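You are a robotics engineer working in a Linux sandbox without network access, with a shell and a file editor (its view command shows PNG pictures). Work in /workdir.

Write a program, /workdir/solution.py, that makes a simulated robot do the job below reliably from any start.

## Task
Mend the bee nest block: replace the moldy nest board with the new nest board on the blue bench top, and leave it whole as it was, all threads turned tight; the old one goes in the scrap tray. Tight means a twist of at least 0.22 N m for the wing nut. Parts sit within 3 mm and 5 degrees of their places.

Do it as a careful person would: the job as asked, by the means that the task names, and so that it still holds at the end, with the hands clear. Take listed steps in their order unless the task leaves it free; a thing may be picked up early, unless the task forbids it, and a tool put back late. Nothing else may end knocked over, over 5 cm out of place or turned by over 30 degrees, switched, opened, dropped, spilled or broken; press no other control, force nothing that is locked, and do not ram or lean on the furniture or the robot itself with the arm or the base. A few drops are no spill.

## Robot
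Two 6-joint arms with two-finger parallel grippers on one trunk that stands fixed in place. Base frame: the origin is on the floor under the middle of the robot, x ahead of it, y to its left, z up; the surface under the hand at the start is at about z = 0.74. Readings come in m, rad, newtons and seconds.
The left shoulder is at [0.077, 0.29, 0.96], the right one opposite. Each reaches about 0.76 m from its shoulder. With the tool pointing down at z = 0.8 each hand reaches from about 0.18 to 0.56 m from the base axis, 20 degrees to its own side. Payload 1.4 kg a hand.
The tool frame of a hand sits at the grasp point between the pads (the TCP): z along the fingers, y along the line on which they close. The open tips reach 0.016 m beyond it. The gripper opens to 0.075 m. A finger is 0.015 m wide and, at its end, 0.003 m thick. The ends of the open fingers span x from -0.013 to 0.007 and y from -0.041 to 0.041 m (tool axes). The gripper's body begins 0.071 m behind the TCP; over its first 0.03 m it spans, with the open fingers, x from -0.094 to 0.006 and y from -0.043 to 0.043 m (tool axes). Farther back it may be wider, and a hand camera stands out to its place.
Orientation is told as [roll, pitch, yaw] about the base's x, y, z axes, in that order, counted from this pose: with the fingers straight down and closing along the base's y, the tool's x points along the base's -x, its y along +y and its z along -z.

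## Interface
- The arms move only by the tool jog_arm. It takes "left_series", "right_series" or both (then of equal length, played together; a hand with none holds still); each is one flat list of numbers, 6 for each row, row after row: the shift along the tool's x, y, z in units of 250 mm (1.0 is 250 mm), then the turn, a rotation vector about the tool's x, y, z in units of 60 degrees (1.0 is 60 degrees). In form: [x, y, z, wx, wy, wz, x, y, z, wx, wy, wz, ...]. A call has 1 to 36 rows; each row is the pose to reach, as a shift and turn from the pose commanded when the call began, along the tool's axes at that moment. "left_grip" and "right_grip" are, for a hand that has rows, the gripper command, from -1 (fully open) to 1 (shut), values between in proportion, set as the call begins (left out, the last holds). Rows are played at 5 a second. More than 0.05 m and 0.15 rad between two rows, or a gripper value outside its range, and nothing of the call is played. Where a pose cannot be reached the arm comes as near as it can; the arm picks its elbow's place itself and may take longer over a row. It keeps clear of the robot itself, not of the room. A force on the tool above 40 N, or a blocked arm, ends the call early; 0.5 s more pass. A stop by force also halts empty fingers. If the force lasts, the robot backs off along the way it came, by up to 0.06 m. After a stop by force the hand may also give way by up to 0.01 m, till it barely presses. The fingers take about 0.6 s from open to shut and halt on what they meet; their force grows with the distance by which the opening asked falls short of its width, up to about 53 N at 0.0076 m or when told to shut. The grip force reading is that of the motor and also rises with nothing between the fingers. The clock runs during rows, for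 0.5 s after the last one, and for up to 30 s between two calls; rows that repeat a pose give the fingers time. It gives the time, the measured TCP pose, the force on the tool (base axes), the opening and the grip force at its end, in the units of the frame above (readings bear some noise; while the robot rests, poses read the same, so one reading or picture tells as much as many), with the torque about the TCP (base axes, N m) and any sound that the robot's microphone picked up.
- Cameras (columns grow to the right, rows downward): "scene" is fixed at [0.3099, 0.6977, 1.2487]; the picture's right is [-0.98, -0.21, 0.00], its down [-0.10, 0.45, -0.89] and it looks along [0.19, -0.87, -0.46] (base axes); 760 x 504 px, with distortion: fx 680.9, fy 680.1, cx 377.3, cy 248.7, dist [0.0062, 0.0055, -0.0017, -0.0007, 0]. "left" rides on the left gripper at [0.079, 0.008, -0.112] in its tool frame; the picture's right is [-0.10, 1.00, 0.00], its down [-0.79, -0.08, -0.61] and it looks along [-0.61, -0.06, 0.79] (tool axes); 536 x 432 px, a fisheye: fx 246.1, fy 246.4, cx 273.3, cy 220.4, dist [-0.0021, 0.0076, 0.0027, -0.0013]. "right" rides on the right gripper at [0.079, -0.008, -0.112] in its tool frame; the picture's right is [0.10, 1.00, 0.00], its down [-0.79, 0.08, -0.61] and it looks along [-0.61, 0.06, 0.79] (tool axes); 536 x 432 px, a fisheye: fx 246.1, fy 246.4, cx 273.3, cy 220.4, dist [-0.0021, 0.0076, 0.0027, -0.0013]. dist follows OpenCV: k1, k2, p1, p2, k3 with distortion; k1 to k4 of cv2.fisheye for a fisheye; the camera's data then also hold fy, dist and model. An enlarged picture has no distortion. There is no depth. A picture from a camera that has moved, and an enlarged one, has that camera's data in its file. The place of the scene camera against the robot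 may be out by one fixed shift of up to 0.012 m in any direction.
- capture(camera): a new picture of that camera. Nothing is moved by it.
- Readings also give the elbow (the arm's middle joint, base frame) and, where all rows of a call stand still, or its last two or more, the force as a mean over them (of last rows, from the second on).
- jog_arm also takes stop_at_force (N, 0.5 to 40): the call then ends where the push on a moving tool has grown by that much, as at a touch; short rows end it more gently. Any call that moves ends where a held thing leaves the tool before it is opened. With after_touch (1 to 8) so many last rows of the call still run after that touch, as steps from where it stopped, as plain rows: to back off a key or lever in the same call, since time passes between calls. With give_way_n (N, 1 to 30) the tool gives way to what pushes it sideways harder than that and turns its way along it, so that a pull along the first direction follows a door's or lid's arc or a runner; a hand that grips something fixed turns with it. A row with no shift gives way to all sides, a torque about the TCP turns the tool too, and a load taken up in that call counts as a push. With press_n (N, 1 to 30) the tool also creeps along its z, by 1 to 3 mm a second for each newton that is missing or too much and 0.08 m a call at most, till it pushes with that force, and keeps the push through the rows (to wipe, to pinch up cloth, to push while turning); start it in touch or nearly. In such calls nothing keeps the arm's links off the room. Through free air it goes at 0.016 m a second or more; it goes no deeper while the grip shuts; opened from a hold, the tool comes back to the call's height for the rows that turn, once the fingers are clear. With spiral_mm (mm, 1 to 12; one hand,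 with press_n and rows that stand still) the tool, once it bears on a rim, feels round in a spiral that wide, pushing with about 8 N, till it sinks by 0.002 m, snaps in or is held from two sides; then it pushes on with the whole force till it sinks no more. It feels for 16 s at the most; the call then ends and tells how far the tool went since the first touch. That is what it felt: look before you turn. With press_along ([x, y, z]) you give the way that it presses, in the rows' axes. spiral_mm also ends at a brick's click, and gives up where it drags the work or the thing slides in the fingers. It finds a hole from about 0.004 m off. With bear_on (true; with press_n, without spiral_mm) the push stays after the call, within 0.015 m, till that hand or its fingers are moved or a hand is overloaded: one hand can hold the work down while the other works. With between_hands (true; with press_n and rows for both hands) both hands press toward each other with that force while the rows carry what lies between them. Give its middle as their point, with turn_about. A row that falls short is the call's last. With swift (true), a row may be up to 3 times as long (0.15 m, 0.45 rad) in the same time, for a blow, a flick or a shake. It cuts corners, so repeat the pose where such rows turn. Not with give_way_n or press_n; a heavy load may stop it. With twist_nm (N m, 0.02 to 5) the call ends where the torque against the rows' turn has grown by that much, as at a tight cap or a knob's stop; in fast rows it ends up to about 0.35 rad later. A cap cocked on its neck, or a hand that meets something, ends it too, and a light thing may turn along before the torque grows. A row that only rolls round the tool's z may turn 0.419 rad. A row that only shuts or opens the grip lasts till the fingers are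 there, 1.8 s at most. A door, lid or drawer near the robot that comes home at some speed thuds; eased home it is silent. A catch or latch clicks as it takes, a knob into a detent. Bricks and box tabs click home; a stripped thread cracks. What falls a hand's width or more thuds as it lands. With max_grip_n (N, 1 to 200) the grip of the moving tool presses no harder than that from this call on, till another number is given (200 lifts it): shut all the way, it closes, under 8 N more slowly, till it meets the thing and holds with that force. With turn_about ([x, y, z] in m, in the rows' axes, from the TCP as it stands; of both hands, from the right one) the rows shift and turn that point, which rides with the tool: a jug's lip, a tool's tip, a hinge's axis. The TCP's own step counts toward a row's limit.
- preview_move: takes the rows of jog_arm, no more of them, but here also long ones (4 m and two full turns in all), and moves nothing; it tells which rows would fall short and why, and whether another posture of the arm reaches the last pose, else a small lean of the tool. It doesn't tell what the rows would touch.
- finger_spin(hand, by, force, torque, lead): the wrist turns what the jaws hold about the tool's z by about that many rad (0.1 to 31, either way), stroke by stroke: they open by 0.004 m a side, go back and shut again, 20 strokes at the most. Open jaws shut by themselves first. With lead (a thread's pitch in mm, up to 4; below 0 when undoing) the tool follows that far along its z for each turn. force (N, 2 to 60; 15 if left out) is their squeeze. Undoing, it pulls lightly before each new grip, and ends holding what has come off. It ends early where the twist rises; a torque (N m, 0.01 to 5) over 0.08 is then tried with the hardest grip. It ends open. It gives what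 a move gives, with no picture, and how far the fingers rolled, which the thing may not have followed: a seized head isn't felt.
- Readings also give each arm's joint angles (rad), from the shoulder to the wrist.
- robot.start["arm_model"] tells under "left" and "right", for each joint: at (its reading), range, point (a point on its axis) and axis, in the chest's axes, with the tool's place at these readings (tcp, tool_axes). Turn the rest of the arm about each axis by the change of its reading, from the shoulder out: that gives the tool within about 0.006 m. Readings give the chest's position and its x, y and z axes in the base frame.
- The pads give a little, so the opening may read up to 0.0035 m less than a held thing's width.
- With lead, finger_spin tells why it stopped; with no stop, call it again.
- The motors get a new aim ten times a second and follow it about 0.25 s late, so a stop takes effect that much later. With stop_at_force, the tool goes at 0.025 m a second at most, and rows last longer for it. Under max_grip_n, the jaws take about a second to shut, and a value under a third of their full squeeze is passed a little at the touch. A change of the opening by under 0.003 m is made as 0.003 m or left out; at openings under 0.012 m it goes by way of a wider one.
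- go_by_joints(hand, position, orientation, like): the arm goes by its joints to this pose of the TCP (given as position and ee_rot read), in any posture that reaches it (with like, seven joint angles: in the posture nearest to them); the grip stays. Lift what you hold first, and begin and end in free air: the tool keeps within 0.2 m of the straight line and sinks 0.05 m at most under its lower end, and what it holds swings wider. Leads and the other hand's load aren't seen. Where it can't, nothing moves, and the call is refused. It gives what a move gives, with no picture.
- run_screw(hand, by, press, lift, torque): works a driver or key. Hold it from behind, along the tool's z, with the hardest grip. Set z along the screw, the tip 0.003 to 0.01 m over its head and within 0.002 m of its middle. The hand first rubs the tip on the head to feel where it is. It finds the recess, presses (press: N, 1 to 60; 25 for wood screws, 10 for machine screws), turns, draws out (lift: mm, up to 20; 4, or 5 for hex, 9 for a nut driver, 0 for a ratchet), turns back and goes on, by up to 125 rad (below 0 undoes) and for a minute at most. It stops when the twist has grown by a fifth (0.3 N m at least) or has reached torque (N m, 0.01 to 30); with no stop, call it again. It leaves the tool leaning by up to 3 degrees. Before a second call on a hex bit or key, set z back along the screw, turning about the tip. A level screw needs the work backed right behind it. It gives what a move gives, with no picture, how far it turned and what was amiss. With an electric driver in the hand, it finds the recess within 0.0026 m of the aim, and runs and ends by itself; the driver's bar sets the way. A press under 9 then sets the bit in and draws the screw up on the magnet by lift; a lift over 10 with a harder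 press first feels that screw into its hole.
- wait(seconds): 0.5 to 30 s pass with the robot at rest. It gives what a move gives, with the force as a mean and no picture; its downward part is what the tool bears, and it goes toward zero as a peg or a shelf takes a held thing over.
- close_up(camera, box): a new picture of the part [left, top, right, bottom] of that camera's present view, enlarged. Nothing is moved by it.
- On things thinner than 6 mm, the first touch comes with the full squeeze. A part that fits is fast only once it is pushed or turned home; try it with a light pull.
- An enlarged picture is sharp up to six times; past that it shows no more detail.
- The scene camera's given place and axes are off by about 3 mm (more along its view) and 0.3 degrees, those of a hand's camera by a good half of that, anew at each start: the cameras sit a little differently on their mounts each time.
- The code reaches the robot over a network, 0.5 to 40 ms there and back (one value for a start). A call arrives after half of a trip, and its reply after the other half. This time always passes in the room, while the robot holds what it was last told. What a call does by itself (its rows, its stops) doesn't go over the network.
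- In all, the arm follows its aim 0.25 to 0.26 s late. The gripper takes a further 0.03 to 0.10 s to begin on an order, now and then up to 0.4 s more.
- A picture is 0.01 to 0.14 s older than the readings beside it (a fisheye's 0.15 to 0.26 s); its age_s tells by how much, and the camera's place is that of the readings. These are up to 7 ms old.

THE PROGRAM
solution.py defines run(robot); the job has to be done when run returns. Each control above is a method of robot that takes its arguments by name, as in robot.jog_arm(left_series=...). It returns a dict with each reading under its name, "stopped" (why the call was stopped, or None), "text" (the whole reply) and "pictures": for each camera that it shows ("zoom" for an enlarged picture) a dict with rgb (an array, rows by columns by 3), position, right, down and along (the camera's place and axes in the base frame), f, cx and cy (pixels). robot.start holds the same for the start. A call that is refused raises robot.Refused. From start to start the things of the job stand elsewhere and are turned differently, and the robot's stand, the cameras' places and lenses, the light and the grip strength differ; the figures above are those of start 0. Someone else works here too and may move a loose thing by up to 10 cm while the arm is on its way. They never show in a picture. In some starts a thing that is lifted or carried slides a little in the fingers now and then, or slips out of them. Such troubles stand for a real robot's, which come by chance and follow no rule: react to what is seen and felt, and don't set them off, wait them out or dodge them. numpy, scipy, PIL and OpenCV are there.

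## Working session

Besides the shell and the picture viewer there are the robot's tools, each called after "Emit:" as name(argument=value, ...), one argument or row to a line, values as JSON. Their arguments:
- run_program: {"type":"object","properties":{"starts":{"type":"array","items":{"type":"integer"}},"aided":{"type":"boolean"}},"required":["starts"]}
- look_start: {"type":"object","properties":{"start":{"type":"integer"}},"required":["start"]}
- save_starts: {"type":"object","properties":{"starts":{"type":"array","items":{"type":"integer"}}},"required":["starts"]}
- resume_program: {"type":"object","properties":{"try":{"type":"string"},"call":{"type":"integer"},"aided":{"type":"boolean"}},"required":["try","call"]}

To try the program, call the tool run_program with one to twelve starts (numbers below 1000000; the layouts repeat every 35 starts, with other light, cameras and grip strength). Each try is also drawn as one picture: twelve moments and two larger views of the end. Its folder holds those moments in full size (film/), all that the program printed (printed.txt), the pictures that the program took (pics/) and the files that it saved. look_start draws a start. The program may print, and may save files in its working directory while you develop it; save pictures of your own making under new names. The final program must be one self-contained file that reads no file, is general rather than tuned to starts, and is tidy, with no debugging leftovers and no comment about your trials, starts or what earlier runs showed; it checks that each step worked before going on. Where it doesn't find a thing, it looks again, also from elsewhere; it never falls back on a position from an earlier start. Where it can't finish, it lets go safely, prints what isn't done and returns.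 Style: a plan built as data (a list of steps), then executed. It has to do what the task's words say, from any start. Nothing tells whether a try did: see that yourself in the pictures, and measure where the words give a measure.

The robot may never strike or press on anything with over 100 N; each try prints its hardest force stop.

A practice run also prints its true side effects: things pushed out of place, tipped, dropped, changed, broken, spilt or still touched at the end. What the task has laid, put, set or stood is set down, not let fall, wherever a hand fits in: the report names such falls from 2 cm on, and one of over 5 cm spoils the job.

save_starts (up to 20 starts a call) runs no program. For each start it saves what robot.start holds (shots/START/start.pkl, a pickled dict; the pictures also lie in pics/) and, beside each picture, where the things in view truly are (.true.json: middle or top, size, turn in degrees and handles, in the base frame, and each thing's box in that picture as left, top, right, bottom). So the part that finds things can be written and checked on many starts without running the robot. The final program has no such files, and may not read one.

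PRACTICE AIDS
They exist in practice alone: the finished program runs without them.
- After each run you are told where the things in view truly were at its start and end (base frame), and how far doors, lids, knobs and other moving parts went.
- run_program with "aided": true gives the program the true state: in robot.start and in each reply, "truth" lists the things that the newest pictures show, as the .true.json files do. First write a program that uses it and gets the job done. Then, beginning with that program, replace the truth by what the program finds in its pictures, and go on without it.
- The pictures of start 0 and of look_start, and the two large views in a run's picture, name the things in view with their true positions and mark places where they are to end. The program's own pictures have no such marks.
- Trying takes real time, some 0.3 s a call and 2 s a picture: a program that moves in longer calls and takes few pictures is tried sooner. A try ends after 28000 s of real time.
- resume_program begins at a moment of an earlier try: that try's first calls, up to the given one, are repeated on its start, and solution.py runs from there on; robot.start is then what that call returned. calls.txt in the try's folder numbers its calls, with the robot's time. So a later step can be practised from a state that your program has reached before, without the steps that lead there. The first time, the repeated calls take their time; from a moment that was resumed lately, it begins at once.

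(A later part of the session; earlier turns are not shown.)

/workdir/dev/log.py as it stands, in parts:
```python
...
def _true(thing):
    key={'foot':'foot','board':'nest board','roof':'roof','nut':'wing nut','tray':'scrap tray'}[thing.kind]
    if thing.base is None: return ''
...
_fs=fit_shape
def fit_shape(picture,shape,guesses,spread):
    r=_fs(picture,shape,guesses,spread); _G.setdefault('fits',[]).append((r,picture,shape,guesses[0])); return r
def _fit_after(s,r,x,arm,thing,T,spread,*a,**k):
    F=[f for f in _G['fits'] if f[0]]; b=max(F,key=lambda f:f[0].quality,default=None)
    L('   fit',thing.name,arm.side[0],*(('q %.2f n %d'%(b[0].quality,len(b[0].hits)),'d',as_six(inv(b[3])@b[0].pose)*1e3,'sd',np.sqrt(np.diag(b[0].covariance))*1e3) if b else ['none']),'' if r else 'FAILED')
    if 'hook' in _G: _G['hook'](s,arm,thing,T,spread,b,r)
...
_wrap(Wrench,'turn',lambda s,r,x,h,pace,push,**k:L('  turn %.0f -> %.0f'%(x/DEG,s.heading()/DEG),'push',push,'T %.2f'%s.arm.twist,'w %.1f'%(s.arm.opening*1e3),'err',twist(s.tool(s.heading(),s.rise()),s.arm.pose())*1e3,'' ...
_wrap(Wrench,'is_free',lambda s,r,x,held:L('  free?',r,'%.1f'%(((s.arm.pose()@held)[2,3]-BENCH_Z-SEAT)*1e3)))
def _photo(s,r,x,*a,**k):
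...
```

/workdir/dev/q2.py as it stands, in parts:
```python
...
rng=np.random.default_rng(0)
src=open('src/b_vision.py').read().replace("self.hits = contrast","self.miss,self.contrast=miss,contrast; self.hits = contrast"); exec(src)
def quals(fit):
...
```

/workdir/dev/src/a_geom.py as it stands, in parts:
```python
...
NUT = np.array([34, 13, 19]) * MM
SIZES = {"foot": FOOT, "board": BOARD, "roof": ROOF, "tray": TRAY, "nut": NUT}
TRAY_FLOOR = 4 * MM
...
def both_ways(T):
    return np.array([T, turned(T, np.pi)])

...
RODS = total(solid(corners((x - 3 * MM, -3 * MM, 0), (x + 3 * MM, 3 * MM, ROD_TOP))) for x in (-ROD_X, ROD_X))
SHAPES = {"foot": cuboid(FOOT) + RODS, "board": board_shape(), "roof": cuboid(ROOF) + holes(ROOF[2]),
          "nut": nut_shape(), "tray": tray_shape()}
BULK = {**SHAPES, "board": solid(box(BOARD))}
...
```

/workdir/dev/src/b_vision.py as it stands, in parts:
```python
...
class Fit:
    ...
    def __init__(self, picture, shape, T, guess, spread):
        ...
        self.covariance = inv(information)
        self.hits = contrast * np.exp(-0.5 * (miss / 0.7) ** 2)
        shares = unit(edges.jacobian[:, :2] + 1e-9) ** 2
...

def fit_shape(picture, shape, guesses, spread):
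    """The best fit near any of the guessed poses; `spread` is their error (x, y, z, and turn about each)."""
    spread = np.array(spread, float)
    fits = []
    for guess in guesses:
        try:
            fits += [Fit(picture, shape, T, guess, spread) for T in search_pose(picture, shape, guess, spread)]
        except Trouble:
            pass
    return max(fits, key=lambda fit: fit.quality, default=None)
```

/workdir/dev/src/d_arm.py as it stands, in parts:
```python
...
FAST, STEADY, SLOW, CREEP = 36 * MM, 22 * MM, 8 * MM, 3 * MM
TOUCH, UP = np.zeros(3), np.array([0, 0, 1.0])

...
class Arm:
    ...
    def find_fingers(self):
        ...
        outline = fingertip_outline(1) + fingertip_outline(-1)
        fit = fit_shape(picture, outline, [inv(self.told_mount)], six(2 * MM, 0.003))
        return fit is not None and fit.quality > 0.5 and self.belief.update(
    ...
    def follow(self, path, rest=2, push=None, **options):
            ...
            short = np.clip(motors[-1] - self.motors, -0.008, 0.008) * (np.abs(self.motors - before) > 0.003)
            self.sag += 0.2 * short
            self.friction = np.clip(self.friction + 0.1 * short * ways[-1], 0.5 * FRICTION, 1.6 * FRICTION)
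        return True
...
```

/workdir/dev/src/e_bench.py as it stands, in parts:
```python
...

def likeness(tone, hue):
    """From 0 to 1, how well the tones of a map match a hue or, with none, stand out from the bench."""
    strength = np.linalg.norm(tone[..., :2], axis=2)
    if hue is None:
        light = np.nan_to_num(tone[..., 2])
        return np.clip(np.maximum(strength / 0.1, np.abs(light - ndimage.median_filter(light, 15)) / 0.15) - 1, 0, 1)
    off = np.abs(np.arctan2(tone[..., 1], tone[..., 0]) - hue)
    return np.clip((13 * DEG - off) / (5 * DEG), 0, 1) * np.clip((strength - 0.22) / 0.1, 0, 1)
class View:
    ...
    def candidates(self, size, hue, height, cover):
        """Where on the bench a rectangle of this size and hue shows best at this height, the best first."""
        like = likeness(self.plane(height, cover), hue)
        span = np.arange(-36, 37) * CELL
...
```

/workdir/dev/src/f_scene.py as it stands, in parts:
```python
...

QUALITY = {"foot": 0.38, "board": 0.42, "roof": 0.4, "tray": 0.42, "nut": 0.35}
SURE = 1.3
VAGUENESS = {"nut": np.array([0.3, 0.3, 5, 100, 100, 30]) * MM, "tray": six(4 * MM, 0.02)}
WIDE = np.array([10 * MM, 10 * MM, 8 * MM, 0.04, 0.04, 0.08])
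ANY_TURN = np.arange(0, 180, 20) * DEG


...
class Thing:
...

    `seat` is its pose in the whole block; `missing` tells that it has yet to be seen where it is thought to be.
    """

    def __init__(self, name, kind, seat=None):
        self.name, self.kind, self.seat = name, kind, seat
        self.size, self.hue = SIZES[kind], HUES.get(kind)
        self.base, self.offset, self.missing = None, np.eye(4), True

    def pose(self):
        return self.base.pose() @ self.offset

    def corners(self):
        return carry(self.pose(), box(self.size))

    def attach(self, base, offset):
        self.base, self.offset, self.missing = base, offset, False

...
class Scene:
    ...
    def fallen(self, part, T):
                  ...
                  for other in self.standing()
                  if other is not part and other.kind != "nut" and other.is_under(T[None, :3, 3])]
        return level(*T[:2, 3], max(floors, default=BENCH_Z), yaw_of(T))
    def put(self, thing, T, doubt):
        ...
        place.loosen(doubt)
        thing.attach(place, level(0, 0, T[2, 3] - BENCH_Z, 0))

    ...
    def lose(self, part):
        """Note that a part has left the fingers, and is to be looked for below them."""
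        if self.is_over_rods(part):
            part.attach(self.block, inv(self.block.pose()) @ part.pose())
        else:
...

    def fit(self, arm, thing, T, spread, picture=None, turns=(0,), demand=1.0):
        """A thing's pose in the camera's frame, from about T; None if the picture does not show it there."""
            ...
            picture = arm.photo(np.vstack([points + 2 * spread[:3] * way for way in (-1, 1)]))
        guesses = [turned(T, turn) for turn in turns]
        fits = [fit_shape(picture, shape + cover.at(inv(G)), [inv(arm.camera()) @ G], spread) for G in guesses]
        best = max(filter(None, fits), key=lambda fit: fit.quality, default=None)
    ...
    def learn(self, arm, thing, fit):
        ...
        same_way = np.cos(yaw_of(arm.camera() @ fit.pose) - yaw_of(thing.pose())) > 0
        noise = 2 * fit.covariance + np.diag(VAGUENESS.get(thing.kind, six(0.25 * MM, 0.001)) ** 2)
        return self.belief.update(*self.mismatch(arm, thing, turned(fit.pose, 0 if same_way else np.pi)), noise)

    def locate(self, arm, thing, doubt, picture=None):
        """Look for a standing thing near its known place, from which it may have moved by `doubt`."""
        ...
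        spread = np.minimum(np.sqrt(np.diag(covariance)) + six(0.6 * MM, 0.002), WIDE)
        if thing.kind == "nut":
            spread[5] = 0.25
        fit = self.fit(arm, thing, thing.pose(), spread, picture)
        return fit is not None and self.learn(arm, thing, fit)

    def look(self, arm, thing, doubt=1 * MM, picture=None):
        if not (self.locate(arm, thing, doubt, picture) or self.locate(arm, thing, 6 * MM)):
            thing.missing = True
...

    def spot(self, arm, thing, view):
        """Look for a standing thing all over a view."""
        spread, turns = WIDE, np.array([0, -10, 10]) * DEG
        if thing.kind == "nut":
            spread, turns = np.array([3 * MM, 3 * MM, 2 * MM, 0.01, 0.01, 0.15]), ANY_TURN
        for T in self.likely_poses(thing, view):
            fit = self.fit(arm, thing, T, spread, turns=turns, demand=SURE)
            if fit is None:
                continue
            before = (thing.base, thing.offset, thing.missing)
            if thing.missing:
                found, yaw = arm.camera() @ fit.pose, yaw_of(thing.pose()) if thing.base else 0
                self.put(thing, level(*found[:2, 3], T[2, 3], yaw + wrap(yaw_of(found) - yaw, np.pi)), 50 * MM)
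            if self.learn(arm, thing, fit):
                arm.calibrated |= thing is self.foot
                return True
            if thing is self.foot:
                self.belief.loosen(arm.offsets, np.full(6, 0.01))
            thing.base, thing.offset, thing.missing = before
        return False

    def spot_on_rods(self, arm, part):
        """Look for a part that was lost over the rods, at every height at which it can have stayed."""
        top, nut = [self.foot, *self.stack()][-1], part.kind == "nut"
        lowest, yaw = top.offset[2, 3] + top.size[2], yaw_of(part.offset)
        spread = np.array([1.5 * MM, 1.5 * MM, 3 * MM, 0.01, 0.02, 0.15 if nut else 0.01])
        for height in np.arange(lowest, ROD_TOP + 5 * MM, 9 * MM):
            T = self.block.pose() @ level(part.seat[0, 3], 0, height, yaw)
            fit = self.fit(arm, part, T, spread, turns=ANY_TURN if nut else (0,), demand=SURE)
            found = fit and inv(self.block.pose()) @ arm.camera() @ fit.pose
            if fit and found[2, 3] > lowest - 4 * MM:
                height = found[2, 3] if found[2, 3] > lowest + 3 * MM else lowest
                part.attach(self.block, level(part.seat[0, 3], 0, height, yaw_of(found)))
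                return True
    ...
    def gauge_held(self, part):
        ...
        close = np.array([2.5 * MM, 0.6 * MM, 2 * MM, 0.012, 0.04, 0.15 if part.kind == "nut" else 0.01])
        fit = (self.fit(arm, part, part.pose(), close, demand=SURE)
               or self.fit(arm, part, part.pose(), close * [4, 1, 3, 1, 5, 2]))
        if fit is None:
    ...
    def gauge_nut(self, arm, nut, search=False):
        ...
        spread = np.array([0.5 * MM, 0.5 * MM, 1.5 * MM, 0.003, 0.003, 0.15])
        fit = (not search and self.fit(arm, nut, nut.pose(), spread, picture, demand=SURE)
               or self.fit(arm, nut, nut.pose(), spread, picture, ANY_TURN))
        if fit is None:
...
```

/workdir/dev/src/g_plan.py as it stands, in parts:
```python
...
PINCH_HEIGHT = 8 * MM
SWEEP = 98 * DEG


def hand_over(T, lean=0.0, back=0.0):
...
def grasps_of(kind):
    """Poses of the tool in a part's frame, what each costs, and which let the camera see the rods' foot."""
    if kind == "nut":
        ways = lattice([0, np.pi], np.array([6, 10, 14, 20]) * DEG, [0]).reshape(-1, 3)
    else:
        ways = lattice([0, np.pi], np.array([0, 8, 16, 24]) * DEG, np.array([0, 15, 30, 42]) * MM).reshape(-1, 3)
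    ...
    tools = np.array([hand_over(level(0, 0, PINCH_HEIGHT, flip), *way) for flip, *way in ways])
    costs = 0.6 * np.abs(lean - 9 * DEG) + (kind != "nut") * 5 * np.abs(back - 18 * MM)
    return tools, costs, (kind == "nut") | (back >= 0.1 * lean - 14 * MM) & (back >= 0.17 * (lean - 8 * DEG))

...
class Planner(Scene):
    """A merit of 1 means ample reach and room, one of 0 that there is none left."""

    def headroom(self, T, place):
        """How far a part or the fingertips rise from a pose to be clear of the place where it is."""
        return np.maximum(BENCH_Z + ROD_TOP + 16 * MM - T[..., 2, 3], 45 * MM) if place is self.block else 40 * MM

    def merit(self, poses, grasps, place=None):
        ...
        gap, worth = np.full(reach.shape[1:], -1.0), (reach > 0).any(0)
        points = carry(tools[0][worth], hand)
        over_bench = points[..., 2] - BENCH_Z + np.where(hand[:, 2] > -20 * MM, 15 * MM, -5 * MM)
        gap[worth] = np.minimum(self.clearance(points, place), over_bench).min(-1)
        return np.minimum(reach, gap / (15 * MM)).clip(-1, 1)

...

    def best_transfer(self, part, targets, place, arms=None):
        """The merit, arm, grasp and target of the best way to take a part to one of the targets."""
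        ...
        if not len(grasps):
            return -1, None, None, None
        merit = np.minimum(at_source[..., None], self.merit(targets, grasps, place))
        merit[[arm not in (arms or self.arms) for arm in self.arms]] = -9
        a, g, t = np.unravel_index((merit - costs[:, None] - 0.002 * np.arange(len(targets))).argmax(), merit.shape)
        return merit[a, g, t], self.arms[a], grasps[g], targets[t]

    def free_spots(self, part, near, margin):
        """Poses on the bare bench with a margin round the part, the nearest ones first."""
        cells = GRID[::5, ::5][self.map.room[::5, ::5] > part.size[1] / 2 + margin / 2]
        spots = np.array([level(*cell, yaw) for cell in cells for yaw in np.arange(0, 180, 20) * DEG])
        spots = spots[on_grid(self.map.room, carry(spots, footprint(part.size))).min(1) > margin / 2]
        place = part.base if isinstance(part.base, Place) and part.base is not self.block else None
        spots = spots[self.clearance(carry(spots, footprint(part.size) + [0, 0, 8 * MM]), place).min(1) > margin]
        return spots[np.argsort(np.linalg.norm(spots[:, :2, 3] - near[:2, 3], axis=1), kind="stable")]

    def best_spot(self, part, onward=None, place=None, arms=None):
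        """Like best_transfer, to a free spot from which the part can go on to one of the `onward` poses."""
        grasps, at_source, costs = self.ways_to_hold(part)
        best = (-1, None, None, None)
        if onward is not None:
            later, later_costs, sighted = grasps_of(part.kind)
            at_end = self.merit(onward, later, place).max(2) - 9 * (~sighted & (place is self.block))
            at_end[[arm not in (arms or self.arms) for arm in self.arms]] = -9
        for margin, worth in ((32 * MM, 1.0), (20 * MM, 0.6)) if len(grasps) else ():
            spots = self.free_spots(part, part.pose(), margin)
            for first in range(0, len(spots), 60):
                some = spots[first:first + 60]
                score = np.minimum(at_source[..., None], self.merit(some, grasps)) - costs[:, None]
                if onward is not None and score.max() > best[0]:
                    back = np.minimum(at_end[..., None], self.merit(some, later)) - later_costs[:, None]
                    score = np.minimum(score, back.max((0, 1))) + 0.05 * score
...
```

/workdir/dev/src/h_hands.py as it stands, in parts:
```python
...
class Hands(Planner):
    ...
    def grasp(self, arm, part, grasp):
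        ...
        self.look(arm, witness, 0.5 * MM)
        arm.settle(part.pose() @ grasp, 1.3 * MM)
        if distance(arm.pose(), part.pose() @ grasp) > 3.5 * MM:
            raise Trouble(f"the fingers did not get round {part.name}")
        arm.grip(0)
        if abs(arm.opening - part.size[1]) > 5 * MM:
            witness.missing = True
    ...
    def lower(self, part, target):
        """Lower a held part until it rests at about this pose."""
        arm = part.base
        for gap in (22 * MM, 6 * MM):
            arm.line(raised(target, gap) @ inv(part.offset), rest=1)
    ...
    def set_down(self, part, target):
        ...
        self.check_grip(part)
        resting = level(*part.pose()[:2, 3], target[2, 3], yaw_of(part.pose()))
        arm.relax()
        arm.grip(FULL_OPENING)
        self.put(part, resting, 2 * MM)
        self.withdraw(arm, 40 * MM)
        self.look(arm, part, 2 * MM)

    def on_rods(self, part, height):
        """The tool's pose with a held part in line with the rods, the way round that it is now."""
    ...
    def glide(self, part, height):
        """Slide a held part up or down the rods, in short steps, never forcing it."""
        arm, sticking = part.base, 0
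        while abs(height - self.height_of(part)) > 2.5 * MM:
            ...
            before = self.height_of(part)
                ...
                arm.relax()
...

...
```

```bash
cd /workdir/dev; cp -r src src_bak3; cat > ed.py <<'E'
def rep(f,old,new,count=1):
    p='/workdir/dev/src/'+f if '/' not in f else f
    s=open(p).read(); assert s.count(old)==count,(f,s.count(old),old); open(p,'w').write(s.replace(old,new))
E
cat > a.py <<'E'
from ed import rep
# ---- geometry
rep('a_geom.py','''SIZES = {"foot": FOOT, "board": BOARD, "roof": ROOF, "tray": TRAY, "nut": NUT}''',
'''SIZES = {"foot": FOOT, "board": BOARD, "roof": ROOF, "tray": TRAY, "nut": NUT, "toppled": NUT[[2, 0, 1]]}''')
rep('a_geom.py','''    return np.array([T, turned(T, np.pi)])''','''    return np.stack([T, turned(T, np.pi)], -3).reshape(-1, 4, 4)''')
rep('a_geom.py','''SHAPES = {"foot": cuboid(FOOT) + RODS, "board": board_shape(), "roof": cuboid(ROOF) + holes(ROOF[2]),
          "nut": nut_shape(), "tray": tray_shape()}''','''ON_SIDE = turned(pose((NUT[2] / 2, 0, HUB_RADIUS), (0, -90 * DEG, 0)), 90 * DEG)
SHAPES = {"foot": cuboid(FOOT) + RODS, "board": board_shape(), "roof": cuboid(ROOF) + holes(ROOF[2]),
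          "tray": tray_shape(), "nut": nut_shape(), "toppled": nut_shape().at(ON_SIDE)}''')
rep('b_vision.py','np.exp(-0.5 * (miss / 0.7) ** 2)','np.exp(-0.5 * miss ** 2)')
# ---- arm
rep('d_arm.py','''            self.sag += 0.2 * short
            self.friction = np.clip(self.friction + 0.1 * short * ways[-1], 0.5 * FRICTION, 1.6 * FRICTION)''','''            self.sag += 0.13 * short
            self.friction = np.clip(self.friction + 0.13 * short * ways[-1], 0.4 * FRICTION, 1.6 * FRICTION)''')
rep('d_arm.py','''        for _ in range(3):
            if distance(self.pose(), goal) < tolerance:
                break
            self.line(goal, **options)
''','''        """Move on toward a pose, asking a little less each time; False if something keeps the tool from it."""
        for k in range(6):
            if distance(self.pose(), goal) < tolerance * (1 + 0.25 * k):
                break
            self.line(goal, **options)
            if distance(self.pose(), goal) > BLOCKED:
                return False
        return distance(self.pose(), goal) < 3 * tolerance
''')
rep('d_arm.py','''TOUCH, UP =''','''BLOCKED = 8 * MM
TOUCH, UP =''')
# ---- bench
rep('e_bench.py','''def likeness(tone, hue):
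    """From 0 to 1, how well the tones of a map match a hue or, with none, stand out from the bench."""
    strength = np.linalg.norm(tone[..., :2], axis=2)
    if hue is None:
        light = np.nan_to_num(tone[..., 2])
        return np.clip(np.maximum(strength / 0.1, np.abs(light - ndimage.median_filter(light, 15)) / 0.15) - 1, 0, 1)
    off''','''def likeness(tone, hue, small):
    """From 0 to 1, how well the tones of a map match a hue or, with none, stand out.

    A large thing has to stand out from the bench, a small one from whatever is round it.
    """
    if hue is None:
        around = ndimage.median_filter(np.nan_to_num(tone), (11, 11, 1)) * [small, small, 1]
        return np.clip(np.linalg.norm((tone - around) / [0.1, 0.1, 0.15], axis=2) - 1, 0, 1)
    strength = np.linalg.norm(tone[..., :2], axis=2)
    off''')
rep('e_bench.py','like = likeness(self.plane(height, cover), hue)','like = likeness(self.plane(height, cover), hue, size.max() < 50 * MM)')
# ---- scene
rep('f_scene.py','''QUALITY = {"foot": 0.38, "board": 0.42, "roof": 0.4, "tray": 0.42, "nut": 0.35}
SURE = 1.3
VAGUENESS = {"nut": np.array([0.3, 0.3, 5, 100, 100, 30]) * MM, "tray": six(4 * MM, 0.02)}
WIDE = np.array([10 * MM, 10 * MM, 8 * MM, 0.04, 0.04, 0.08])
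ANY_TURN = np.arange(0, 180, 20) * DEG
''','''QUALITY = {"foot": 0.55, "board": 0.56, "roof": 0.56, "tray": 0.56, "nut": 0.45, "toppled": 0.42}
LENIENT = 0.66
VAGUENESS = {"nut": np.array([0.3, 0.3, 5, 100, 100, 30]) * MM, "toppled": np.array([1, 1, 3, 300, 400, 60]) * MM,
             "tray": six(4 * MM, 0.02), "askew": np.array([1, 1, 4, 40, 40, 10]) * MM}
LEEWAY = {"nut": (0, 0, 0.25), "toppled": (0.15, 0.2, 0.15), "askew": (0.03, 0.02, 0.01)}
WIDE = np.array([10 * MM, 10 * MM, 8 * MM, 0.04, 0.04, 0.08])
AS_IT_IS = [np.eye(4)]
ANY_TURN = [level(0, 0, 0, yaw * DEG) for yaw in range(0, 180, 20)]
SLIGHT_TURNS = [level(0, 0, 0, yaw * DEG) for yaw in (0, -10, 10)]
LEANING = [pose((0, 0, 10 * MM), np.array(tilt) * way * DEG) for tilt in ((14, 0, 0), (28, 0, 0), (0, 10, 0))
           for way in (-1, 1)]
''')
rep('f_scene.py','''    `seat` is its pose in the whole block; `missing` tells that it has yet to be seen where it is thought to be.
    """

    def __init__(self, name, kind, seat=None):
        self.name, self.kind, self.seat = name, kind, seat
        self.size, self.hue = SIZES[kind], HUES.get(kind)
        self.base, self.offset, self.missing = None, np.eye(4), True
''','''    `seat` is its pose in the whole block; `missing` tells that it has yet to be seen where it is thought to be.
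    A nut that lies on its side is of the kind "toppled".
    """

    def __init__(self, name, kind, seat=None):
        self.name, self.kind, self.seat, self.hue = name, kind, seat, HUES.get(kind)
        self.base, self.offset, self.missing = None, np.eye(4), True

    @property
    def size(self):
        return SIZES[self.kind]

    def manner(self):
        """Its kind, or that it rests at a slant."""
        return "askew" if tilt_of(self.offset) > 1 * DEG else self.kind
''')
rep('f_scene.py','''                  if other is not part and other.kind != "nut" and other.is_under(T[None, :3, 3])]''',
'''                  if other is not part and other not in self.nuts and other.is_under(T[None, :3, 3])]''')
rep('f_scene.py','''        thing.attach(place, level(0, 0, T[2, 3] - BENCH_Z, 0))''','''        thing.attach(place, inv(place.pose()) @ T)''')
rep('f_scene.py','''        if self.is_over_rods(part):
            part.attach(self.block, inv''','''        if self.is_over_rods(part) and part.kind != "toppled":
            part.attach(self.block, inv''')
rep('f_scene.py','picture=None, turns=(0,), demand=1.0):','picture=None, stances=AS_IT_IS, demand=1.0):')
rep('f_scene.py','''        guesses = [turned(T, turn) for turn in turns]
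        fits = [fit_shape(picture, shape + cover.at(inv(G)), [inv(arm.camera()) @ G], spread) for G in guesses]''',
'''        fits = [fit_shape(picture, shape + cover.at(inv(G)), inv(arm.camera()) @ G, spread) for G in T @ stances]''')
rep('b_vision.py','''def fit_shape(picture, shape, guesses, spread):
    """The best fit near any of the guessed poses; `spread` is their error (x, y, z, and turn about each)."""
    spread = np.array(spread, float)
    fits = []
    for guess in guesses:
        try:
            fits += [Fit(picture, shape, T, guess, spread) for T in search_pose(picture, shape, guess, spread)]
        except Trouble:
            pass
    return max(fits, key=lambda fit: fit.quality, default=None)''','''def fit_shape(picture, shape, guess, spread):
    """The best fit near a guessed pose, whose error is `spread` (x, y, z, and the turn about each)."""
    try:
        fits = [Fit(picture, shape, T, guess, spread) for T in search_pose(picture, shape, guess, spread)]
    except Trouble:
        return None
    return max(fits, key=lambda fit: fit.quality)''')
rep('d_arm.py','fit_shape(picture, outline, [inv(self.told_mount)],','fit_shape(picture, outline, inv(self.told_mount),')
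rep('f_scene.py','VAGUENESS.get(thing.kind,','VAGUENESS.get(thing.manner(),')
rep('f_scene.py','''    def locate(self, arm, thing, doubt, picture=None):''','''    def locate(self, arm, thing, doubt, picture=None, demand=1.0):''')
rep('f_scene.py','''        if thing.kind == "nut":
            spread[5] = 0.25
        fit = self.fit(arm, thing, thing.pose(), spread, picture)''','''        spread[3:] = np.maximum(spread[3:], LEEWAY.get(thing.manner(), 0))
        fit = self.fit(arm, thing, thing.pose(), spread, picture, demand=demand)''')
rep('f_scene.py','or self.locate(arm, thing, 6 * MM)):','or self.locate(arm, thing, 6 * MM, demand=LENIENT)):')
s=open('src/f_scene.py').read(); a=s.index('    def spot(self'); b=s.index('    def spot_on_rods')
s=s[:a]+'''    def spot(self, arm, thing, view):
        """Look for a standing thing all over a view; a part may have fallen, and lie on its side or at a slant."""
        ways = [(thing.kind, SLIGHT_TURNS, WIDE)]
        if thing in self.nuts:
            ways = [("nut", ANY_TURN, np.array([3, 3, 2, 10, 10, 150]) * MM),
                    ("toppled", both_ways(np.array(ANY_TURN)), np.array([3, 3, 2, 150, 200, 150]) * MM)]
        elif self.map and thing.kind in ("board", "roof"):
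            ways.append((thing.kind, LEANING, WIDE * [1, 1, 1, 2, 1.5, 1]))
        poses = self.likely_poses(thing, view)
        for (thing.kind, stances, spread), T in itertools.product(ways, poses):
            fit = self.fit(arm, thing, T, spread, stances=stances)
            if fit and self.adopt(arm, thing, fit, T[2, 3]):
                return True
        return False

    def adopt(self, arm, thing, fit, floor):
        """Take it that a fit shows a thing that rests at this height, unless the two disagree."""
        before = (thing.base, thing.offset, thing.missing)
        if thing.missing:
            found = arm.camera() @ fit.pose
            if thing.base and thing.kind != "toppled" and np.cos(yaw_of(found) - yaw_of(thing.pose())) < 0:
                found = turned(found, np.pi)
            askew = self.map and thing.kind in ("board", "roof") and tilt_of(found) > 4 * DEG
            self.put(thing, found if askew else level(*found[:2, 3], floor, yaw_of(found)), 50 * MM)
        if self.learn(arm, thing, fit):
            arm.calibrated |= thing is self.foot
            return True
        if thing is self.foot:
            self.belief.loosen(arm.offsets, np.full(6, 0.01))
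        thing.base, thing.offset, thing.missing = before
        return False

'''+s[b:]
open('src/f_scene.py','w').write(s)
rep('f_scene.py','''        top, nut = [self.foot, *self.stack()][-1], part.kind == "nut"
''','''        top, nut = [self.foot, *self.stack()][-1], part in self.nuts
        if nut:
            part.kind = "nut"
''')
rep('f_scene.py','turns=ANY_TURN if nut else (0,), demand=SURE)','stances=ANY_TURN if nut else AS_IT_IS)')
rep('f_scene.py','''        arm = part.base
        close =''','''        if part.kind == "toppled":
            return
        arm = part.base
        close =''')
rep('f_scene.py','''        fit = (self.fit(arm, part, part.pose(), close, demand=SURE)
               or self.fit(arm, part, part.pose(), close * [4, 1, 3, 1, 5, 2]))''','''        fit = (self.fit(arm, part, part.pose(), close)
               or self.fit(arm, part, part.pose(), close * [4, 1, 3, 1, 5, 2], demand=LENIENT))''')
rep('f_scene.py','''spread, picture, demand=SURE)
               or self.fit(arm, nut, nut.pose(), spread, picture, ANY_TURN))''','''spread, picture)
               or self.fit(arm, nut, nut.pose(), spread, picture, ANY_TURN, LENIENT))''')
# ---- planner
rep('g_plan.py','''    if kind == "nut":
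        ways = lattice([0, np.pi], np.array([6, 10, 14, 20]) * DEG, [0]).reshape(-1, 3)
''','''    if kind == "toppled":
        ways = np.array([(np.pi, -40 * DEG, -2 * MM), (0, 9 * DEG, 4 * MM), (np.pi, 9 * DEG, -4 * MM)])
    elif kind == "nut":
        ways = lattice([0, np.pi], np.array([6, 10, 14, 20]) * DEG, [0]).reshape(-1, 3)
''')
rep('g_plan.py','''    costs = 0.6 * np.abs(lean - 9 * DEG) + (kind != "nut") * 5 * np.abs(back - 18 * MM)
    return tools, costs, (kind == "nut") | (back >= 0.1 * lean - 14 * MM) & (back >= 0.17 * (lean - 8 * DEG))''',
'''    costs = 0.6 * np.maximum(lean - 9 * DEG, 9 * DEG - lean.clip(0))
    if kind in ("nut", "toppled"):
        return tools, costs, np.full(len(tools), True)
    return tools, costs + 5 * np.abs(back - 18 * MM), (back >= 0.1 * lean - 14 * MM) & (back >= 0.17 * (lean - 8 * DEG))''')
rep('g_plan.py','''    """A merit of 1 means ample reach and room, one of 0 that there is none left."""
''','''    """A merit of 1 means ample reach and room, one of 0 that there is none left."""

    def __init__(self, robot):
        super().__init__(robot)
        self.blocked = []
''')
rep('g_plan.py','''        points = carry(tools[0][worth], hand)
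        over_bench = points[..., 2] - BENCH_Z + np.where(hand[:, 2] > -20 * MM, 15 * MM, -5 * MM)
        gap[worth] = np.minimum(self.clearance(points, place), over_bench).min(-1)
''','''        points, tips = carry(tools[0][worth], hand), hand[:, 2] > -20 * MM
        around = self.clearance(points, place)
        around = np.where(tips, np.maximum(around, 1.5 * MM + 0.1 * around), around - 10 * MM)
        over_bench = points[..., 2] - BENCH_Z + np.where(tips, 15 * MM, -3 * MM)
        gap[worth] = np.minimum(around, over_bench).min(-1).clip(None, 15 * MM)
        for tool in self.blocked:
            gap[worth] -= 12 * MM * (np.abs(points - carry(tool, hand)).max((1, 2)) < 10 * MM)
''')
rep('g_plan.py','''    def best_transfer(self, part, targets, place, arms=None):''','''    def ways_onward(self, part, targets, place):
        """Like ways_to_hold, for a part at the best of the targets."""
        grasps, costs, sighted = grasps_of(part.kind)
        return grasps, self.merit(targets, grasps, place).max(2) - 9 * (~sighted & (place is self.block)), costs

    def best_transfer(self, part, targets, place):''')
rep('g_plan.py','''        merit[[arm not in (arms or self.arms) for arm in self.arms]] = -9
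''','')
rep('g_plan.py','''    def free_spots(self, part, near, margin):
        """Poses on the bare bench with a margin round the part, the nearest ones first."""
        cells = GRID[::5, ::5][self.map.room[::5, ::5] > part.size[1] / 2 + margin / 2]
        spots = np.array([level(*cell, yaw) for cell in cells for yaw in np.arange(0, 180, 20) * DEG])
        spots = spots[on_grid(self.map.room, carry(spots, footprint(part.size))).min(1) > margin / 2]
        place = part.base if isinstance(part.base, Place) and part.base is not self.block else None
        spots = spots[self.clearance(carry(spots, footprint(part.size) + [0, 0, 8 * MM]), place).min(1) > margin]
        return spots[np.argsort(np.linalg.norm(spots[:, :2, 3] - near[:2, 3], axis=1), kind="stable")]

    def best_spot(self, part, onward=None, place=None, arms=None):
        """Like best_transfer, to a free spot from which the part can go on to one of the `onward` poses."""
        grasps, at_source, costs = self.ways_to_hold(part)
        best = (-1, None, None, None)
        if onward is not None:
            later, later_costs, sighted = grasps_of(part.kind)
            at_end = self.merit(onward, later, place).max(2) - 9 * (~sighted & (place is self.block))
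            at_end[[arm not in (arms or self.arms) for arm in self.arms]] = -9
        for margin, worth in ((32 * MM, 1.0), (20 * MM, 0.6)) if len(grasps) else ():
            spots = self.free_spots(part, part.pose(), margin)
''','''    def free_spots(self, part, margin):
        """Poses on the bare bench with a margin round the part, the nearest ones first."""
        ground = footprint(np.maximum(part.size, BOARD[1]))
        cells = GRID[::5, ::5][self.map.room[::5, ::5] > BOARD[1] / 2 + margin / 2]
        spots = np.array([pose(cell) @ turn for cell in cells for turn in ANY_TURN])
        spots = spots[on_grid(self.map.room, carry(spots, ground)).min(1) > margin / 2]
        place = part.base if isinstance(part.base, Place) and part.base is not self.block else None
        spots = spots[self.clearance(carry(spots, ground + [0, 0, 8 * MM]), place).min(1) > margin]
        return spots[np.argsort(np.linalg.norm(spots[:, :2, 3] - part.pose()[:2, 3], axis=1), kind="stable")]

    def best_spot(self, part, onward=None):
        """Like best_transfer, to a free spot from which the part can be taken again in one of the `onward` ways."""
        grasps, at_source, costs = self.ways_to_hold(part)
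        best = (-1, None, None, None)
        for margin, worth in ((32 * MM, 1.0), (20 * MM, 0.6)) if len(grasps) else ():
            spots = self.free_spots(part, margin)
''')
rep('g_plan.py','''                if onward is not None and score.max() > best[0]:
''','''                if onward and score.max() > best[0]:
                    later, at_end, later_costs = onward
''')
# ---- hands
rep('h_hands.py','''        arm.settle(part.pose() @ grasp, 1.3 * MM)
        if distance(arm.pose(), part.pose() @ grasp) > 3.5 * MM:
            raise Trouble(f"the fingers did not get round {part.name}")
        arm.grip(0)
''','''        goal = part.pose() @ grasp
        if distance(arm.pose(), goal) > BLOCKED or not arm.settle(goal, 1.3 * MM):
            self.blocked.append(goal)
            raise Trouble(f"the fingers did not get round {part.name}")
        if part.kind == "toppled":
            arm.dip(6 * MM)
        arm.grip(0)
''')
rep('h_hands.py','''        resting = level(*part.pose()[:2, 3], target[2, 3], yaw_of(part.pose()))
        arm.relax()
        arm.grip(FULL_OPENING)
''','''        resting = level(*part.pose()[:2, 3], target[2, 3], yaw_of(part.pose()))
        arm.relax()
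        arm.grip(FULL_OPENING)
        if tilt_of(target) > 45 * DEG:
            part.kind, resting = "nut", self.fallen(part, part.pose() @ ON_SIDE)
''')
rep('h_hands.py','''        arm, sticking = part.base, 0
        while abs(height - self.height_of(part)) > 2.5 * MM:
            step = np.clip(height - self.height_of(part), -13 * MM, 13 * MM)
            before = self.height_of(part)
            arm.line(self.on_rods(part, before + step), SLOW, push=TOUCH, rest=1)
            if (self.height_of(part) - before) * np.sign(step) < abs(step) / 2 - 1 * MM:
                arm.relax()
                sticking += 1
                if sticking > 4:''','''        arm, way, sticking = part.base, np.sign(height - self.height_of(part)), 0
        while way * (height - self.height_of(part)) > 2.5 * MM:
            before = self.height_of(part)
            step = 13 * MM if way > 0 else min(before - height, 13 * MM)
            arm.line(self.on_rods(part, before + way * step), SLOW, push=TOUCH, rest=1)
            if way * (self.height_of(part) - before) < step / 2 - 1.5 * MM:
                arm.relax()
                sticking += 1
                if sticking > 6:''')
rep('h_hands.py','self.best_spot(part, targets, place)','self.best_spot(part, self.ways_onward(part, targets, place))')
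rep('h_hands.py','''    def shift_block(self, place):''','''    def stand_up(self, nut):
        """Take a nut that lies on its side by the tips of its wings, and roll it nearly upright on the bench."""
        rolled = pose(turn=(0, -10 * DEG, 0)) @ level(0, 0, 0, 90 * DEG) @ inv(ON_SIDE)
        self.set_down(nut, self.bring(nut, both_ways(self.free_spots(nut, 32 * MM)[:1000:7]) @ rolled, None))

    def shift_block(self, place):''')
rep('h_hands.py','''    def rise(self):''','''    def ways_to_hold(self):
        """The grasps with which this hand can bring the nut to its rod, with their merits and costs."""
        merits = np.where([[arm is self.arm] * 2 for arm in self.hands.arms], 1.0, -9.0)
        return both_ways(np.eye(4)) @ self.grasp, merits, np.zeros(2)

    def rise(self):''')
s=open('src/h_hands.py').read(); a=s.index('    def is_free'); b=s.index('    def start_thread')
s=s[:a]+'''    def comes_free(self):
        """Pull lightly at the gripped nut; whether it slides up its rod while the block stays down."""
        hands, arm, low = self.hands, self.arm, self.arm.pose()
        arm.line(raised(low, 7 * MM), CREEP, push=TOUCH)
        if arm.pose()[2, 3] - low[2, 3] < 3.5 * MM:
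            return False
        fit = hands.fit(arm, hands.foot, hands.block.pose(), six(2 * MM, 0.015))
        return not fit or carry(arm.camera() @ fit.pose, [self.nut.seat[:3, 3]])[0, 2] < BENCH_Z + SEAT + 3 * MM

    def unscrew(self):
        """Turn the nut off its thread and lift it from the rod."""
        self.come(LOOSEN)
        for _ in range(24):
            seated = self.rise() < 0.9 * MM
            self.engage(LOOSEN, 0 if seated else LIGHT_GRIP)
            held, last = inv(self.arm.pose()) @ self.nut.pose(), self.rise() > THREAD_LENGTH - 0.7 * MM
            self.turn(QUARTER, 0.12 if seated else 0.2, -8 * seated, twist_nm=0.8)
            if last and self.comes_free():
                self.nut.attach(self.arm, held)
                self.arm.grip(0)
                self.hands.glide(self.nut, ROD_TOP + 3 * MM)
                self.hands.withdraw(self.arm, 14 * MM)
                return self.hands.gauge_held(self.nut)
        raise Trouble(f"{self.nut.name} does not come off")

'''+s[b:]
open('src/h_hands.py','w').write(s)
# ---- job
rep('i_job.py','ATTEMPTS = 6','ATTEMPTS = 8')
rep('i_job.py','self.locate(arm, self.foot, 1 * MM):','self.locate(arm, self.foot, 1 * MM, demand=LENIENT):')
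rep('i_job.py','''        if nut.base is self.block:
            Wrench(self, nut).unscrew()
        if nut.base in self.arms:
            self.set_down(nut, self.best_spot(nut, arms=[nut.base])[3])
''','''        wrench = Wrench(self, nut)
        if nut.base is self.block:
            wrench.unscrew()
        if nut.kind == "toppled":
            self.stand_up(nut)
        if not self.is_on_bench(nut):
            self.lay_down(nut, wrench.ways_to_hold())
''')
rep('i_job.py','''    def take_off_nut(self, nut):''','''    def is_at_rest(self, part):
        return part.base is not self.block and part.base not in self.arms and part.manner() == part.kind

    def is_on_bench(self, part):
        return self.is_at_rest(part) and self.height_of(part) < 2 * MM

    def take_off_nut(self, nut):''')
s=open('src/i_job.py').read(); a=s.index('        on_top = support and'); b=s.index('    def scrap(')
s=s[:a]+'''        on_top = support and raised(support.pose(), support.size[2])
        if self.is_on_bench(layer) or support and self.is_at_rest(layer) and distance(layer.pose(), on_top) < 15 * MM:
            return
        merit, arm, grasp, target = self.best_transfer(layer, both_ways(on_top), support.base) if support else NO_WAY
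        if merit < 0.1:
            return self.lay_down(layer, self.ways_onward(layer, (self.block.pose() @ layer.seat)[None], self.block))
        self.take(arm, layer, grasp)
        self.set_down(layer, target)

    def in_tray(self, board):
        return self.is_at_rest(board) and self.height_of(board) < 10 * MM and self.tray.is_under(board.corners())

'''+s[b:]
a=s.index('        nut, arm = wrench.nut, wrench.arm'); b=s.index('    def screw_on')
s=s[:a]+'''        nut, arm, ways = wrench.nut, wrench.arm, wrench.ways_to_hold()

        def merits():
            return self.merit(nut.pose()[None], ways[0], nut.base)[self.arms.index(arm), :, 0]

        if nut.kind == "toppled":
            self.stand_up(nut)
        if nut.base is arm and abs(tilt_of(nut.offset) - tilt_of(wrench.grasp)) < 3 * DEG:
            return
        if nut.base in self.arms or merits().max() < 0.1:
            self.lay_down(nut, ways)
        self.take(arm, nut, ways[0][merits().argmax()])

'''+s[b:]
open('src/i_job.py','w').write(s)
rep('i_job.py','''        spots = np.vstack([both_ways(level(x * MM, 0, TRAY_FLOOR, yaw * DEG)) for x, yaw in TRAY_SPOTS])''',
'''        spots = both_ways(np.array([level(x * MM, 0, TRAY_FLOOR, yaw * DEG) for x, yaw in TRAY_SPOTS]))''')
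rep('i_job.py','''        at_home = self.foot.missing and distance(self.block.pose(), self.home.pose()) < 15 * MM
''','')
rep('i_job.py','''        if at_home and distance(self.block.pose(), self.home.pose()) > 30 * MM:
            self.belief.copy(self.block.index, self.home.index)
''','')
rep('i_job.py','''                self.set_down(self.held(arm), self.best_spot(self.held(arm), arms=[arm])[3])''','''                self.lay_down(self.held(arm))''')
rep('h_hands.py','''    def on_rods(self, part, height):''','''    def lay_down(self, part, onward=None):
        """Move a part to a free spot of the bench."""
        _, arm, grasp, spot = self.best_spot(part, onward)
        self.take(arm, part, grasp)
        self.set_down(part, spot)

    def on_rods(self, part, height):''')
rep('g_plan.py','''            return -1, None, None, None''','''            return NO_WAY''')
rep('g_plan.py','''        best = (-1, None, None, None)''','''        best = NO_WAY''')
rep('g_plan.py','''SWEEP = 98 * DEG
''','''SWEEP = 98 * DEG
NO_WAY = (-1, None, None, None)
''')
# ---- logger
L='/workdir/dev/log.py'
rep(L,'''def fit_shape(picture,shape,guesses,spread):
    r=_fs(picture,shape,guesses,spread); _G.setdefault('fits',[]).append((r,picture,shape,guesses[0])); return r''','''def fit_shape(picture,shape,guess,spread):
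    r=_fs(picture,shape,guess,spread); _G.setdefault('fits',[]).append((r,picture,shape,guess)); return r''')
rep(L,"'nut':'wing nut',","'nut':'wing nut','toppled':'wing nut',")
rep(L,"L('   fit',thing.name,","L('   fit',thing.name+'~'*(thing.kind=='toppled'),")
rep(L,'''_wrap(Wrench,'is_free',lambda s,r,x,held:L('  free?',r,'%.1f'%(((s.arm.pose()@held)[2,3]-BENCH_Z-SEAT)*1e3)))''','''_wrap(Wrench,'comes_free',lambda s,r,x:L('  free?',r,'%.1f'%((s.arm.pose()[2,3]-x)*1e3)),lambda s:s.arm.pose()[2,3])''')
E
python3 a.py && python3 mk.py log.py && cat > a.py <<'E'
from lib import *
print(ON_SIDE)
rolled = pose(turn=(0, -10 * DEG, 0)) @ level(0, 0, 0, 90 * DEG) @ inv(ON_SIDE)
print(rolled, tilt_of(rolled)/DEG, 'nut', tilt_of(rolled@ON_SIDE)/DEG)
for g in grasps_of('toppled')[0]:
    print('pick tilt',180-tilt_of(g)/DEG,'release',180-tilt_of(rolled@g)/DEG,'low', carry(g,hand_points(FULL_OPENING))[:,2].min()*1e3, carry(rolled@g,hand_points(FULL_OPENING))[:,2].min()*1e3)
print(grasps_of('toppled')[1],grasps_of('nut')[1])
E
python3 a.py
```

```text
2062 lines
[[ 0.   -0.   -1.    0.01]
 [ 1.    0.    0.    0.  ]
 [ 0.   -1.    0.    0.01]
 [ 0.    0.    0.    1.  ]]
[[ 0.17  0.    0.98 -0.01]
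 [ 0.    1.    0.    0.  ]
 [-0.98  0.    0.17  0.01]
 [ 0.    0.    0.    1.  ]] 79.99999999999999 nut 9.999999999999975
pick tilt 39.99999999999997 release 39.99999999999997 low 1.7218841790913926 4.022070385859097
pick tilt 8.999999999999972 release 70.99999999999999 low 2.9542053823378294 -51.23132574434097
pick tilt 8.999999999999972 release 88.99999999999999 low 2.9542053823378294 -99.06153093646294
[0.09 0.   0.  ] [0.03 0.01 0.05 0.12 0.03 0.01 0.05 0.12]
```

```bash
cd /workdir/dev; ls; ls src; wc -l src/*; cat mk.py; cat p1.py
```

```text
a.py
an1.py
an2.py
an3.py
an4.py
an5.py
an6.py
an7.py
an8.py
an9.py
c1.py
c2.py
c3.py
c4.py
c5.py
c6.py
e1.py
e2.py
e3.py
e4.py
e5.py
e6.py
ed.py
err.pkl
kin.py
lib.py
log.py
m0.png
m12.png
m24.png
mk.py
mm.py
mont.py
p1.py
plot.py
q1.py
q2.py
r1.py
r2.py
r3.py
r4.py
r5.py
r6.py
r7.py
rep.py
src
src_bak1
src_bak2
src_bak3
t1.py
t2.py
t3.py
t4.py
t5.py
t6.py
tab.py
v.png
vis0.py
x1.py
x2.py
x3.py
x4.py
xlib.py
a_geom.py
b_vision.py
c_chain.py
d_arm.py
e_bench.py
f_scene.py
g_plan.py
h_hands.py
i_job.py
  269 src/a_geom.py
  140 src/b_vision.py
   74 src/c_chain.py
  272 src/d_arm.py
  111 src/e_bench.py
  312 src/f_scene.py
  185 src/g_plan.py
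  363 src/h_hands.py
  249 src/i_job.py
 1975 total
#!/usr/bin/env python3
# mk.py [extra files...] -> solution.py
import glob,sys
s=''.join(open(f).read() for f in sorted(glob.glob('/workdir/dev/src/*.py')))
for f in sys.argv[1:]: s+='\n'+open(f).read()
compile(s,'solution.py','exec'); open('/workdir/solution.py','w').write(s); print(len(s.splitlines()),'lines')
import sys; sys.path.insert(0,'/workdir/dev'); from lib import *
class Fake: pass
def setup(s):
    r=Fake(); r.start=pickle.load(open(f'/workdir/shots/{s}/start.pkl','rb')); J=Job(r); L=layout(s)
    J.block.move(L['foot']); J.foot.missing=False; J.put(J.new,L['board'],0); J.put(J.tray,L['tray'],0); J.moldy=J.layers[2]; J.new.seat=J.moldy.seat
    M=Map.__new__(Map); bx=L['foot'][0,3]; X,Y=GRID[...,0],GRID[...,1]
    M.bare=(X>bx-.19)&(X<bx+.21)&(Y>-.33)&(Y<.45); M.room=ndimage.distance_transform_edt(M.bare)*CELL; M.gaps=np.full(GRID.shape[:2]+(16,),1.); J.map=M
    return J
def fmt(T): return '(%.0f,%.0f,%.0f)'%(T[0,3]*1e3,T[1,3]*1e3,yaw_of(T)/DEG)
if __name__=='__main__':
  for s in map(int,sys.argv[1:]):
    J=setup(s); t=time.time(); o=f'{s} {fmt(J.block.pose())} wm %.2f'%J.work_merit(J.block.pose())
    W=J.best_work_pose(); o+=' ->%s %.2f'%(((W-J.block.pose())[:2,3]*1e3).round(),J.work_merit(W)); J.block.move(W); o+=' t%.1f'%(time.time()-t)
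    try:
      for n in J.nuts:
        w=Wrench(J,n); n.attach(w.arm,inv(w.grasp)); w.arm.motors=w.arm.chain.inverse(w.tool(QUARTER,.03)); T=J.best_spot(n,arms=[n.base])[3]; J.put(n,T,0); o+=' | n %s %s'%(w.arm.side[0],fmt(T))
      o+=' t%.1f'%(time.time()-t)
      top=None
      for l in J.layers[:2:-1]:
        if top is None: m,a,g,T=J.best_spot(l,(J.block.pose()@l.seat)[None],J.block); o+=' | pile %s'%fmt(T)
        else: u=raised(top.pose(),top.size[2]); m,a,g,T=J.best_transfer(l,np.array([u,turned(u,np.pi)]),top.base)
        o+=' %s%.2f'%(a.side[0],m); J.put(l,T,0); top=l
      o+=' t%.1f'%(time.time()-t)
      spots=np.array([level(x * MM, 0, TRAY_FLOOR, (yaw + flip) * DEG) for flip in (0, 180) for x, yaw in ((0, 0), (12, 0), (-12, 0), (0, 10), (0, -10), (10, 10), (-10, 10),(10, -10), (-10, -10))])
      def bring(p,ts,pl):
        m,a,g,T=J.best_transfer(p,ts,pl); o='%s%.2f'%(a.side[0] if a else '-',m)
        if m<.25:
            d,a,g,S=J.best_spot(p,ts,pl); o+=' via %s%.2f %s'%(a.side[0],d,fmt(S))
            if d>m+.1: J.put(p,S,0); m,a,g,T=J.best_transfer(p,ts,pl); o+=' %s%.2f'%(a.side[0],m)
        return T,o
      T,x=bring(J.moldy,J.tray.pose()@spots,J.tray.base); o+=' | tray '+x; J.put(J.moldy,T,0)
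      for l in [J.new]+J.layers[3:]:
        seat=J.block.pose()@l.seat; T,x=bring(l,np.array([seat,turned(seat,np.pi)] if l is J.new else [seat]),J.block); o+=' | '+x; l.attach(J.block,l.seat)
    except Trouble as e: o+=' !! %s'%e
    print(o,'t%.1f'%(time.time()-t),flush=True)
```

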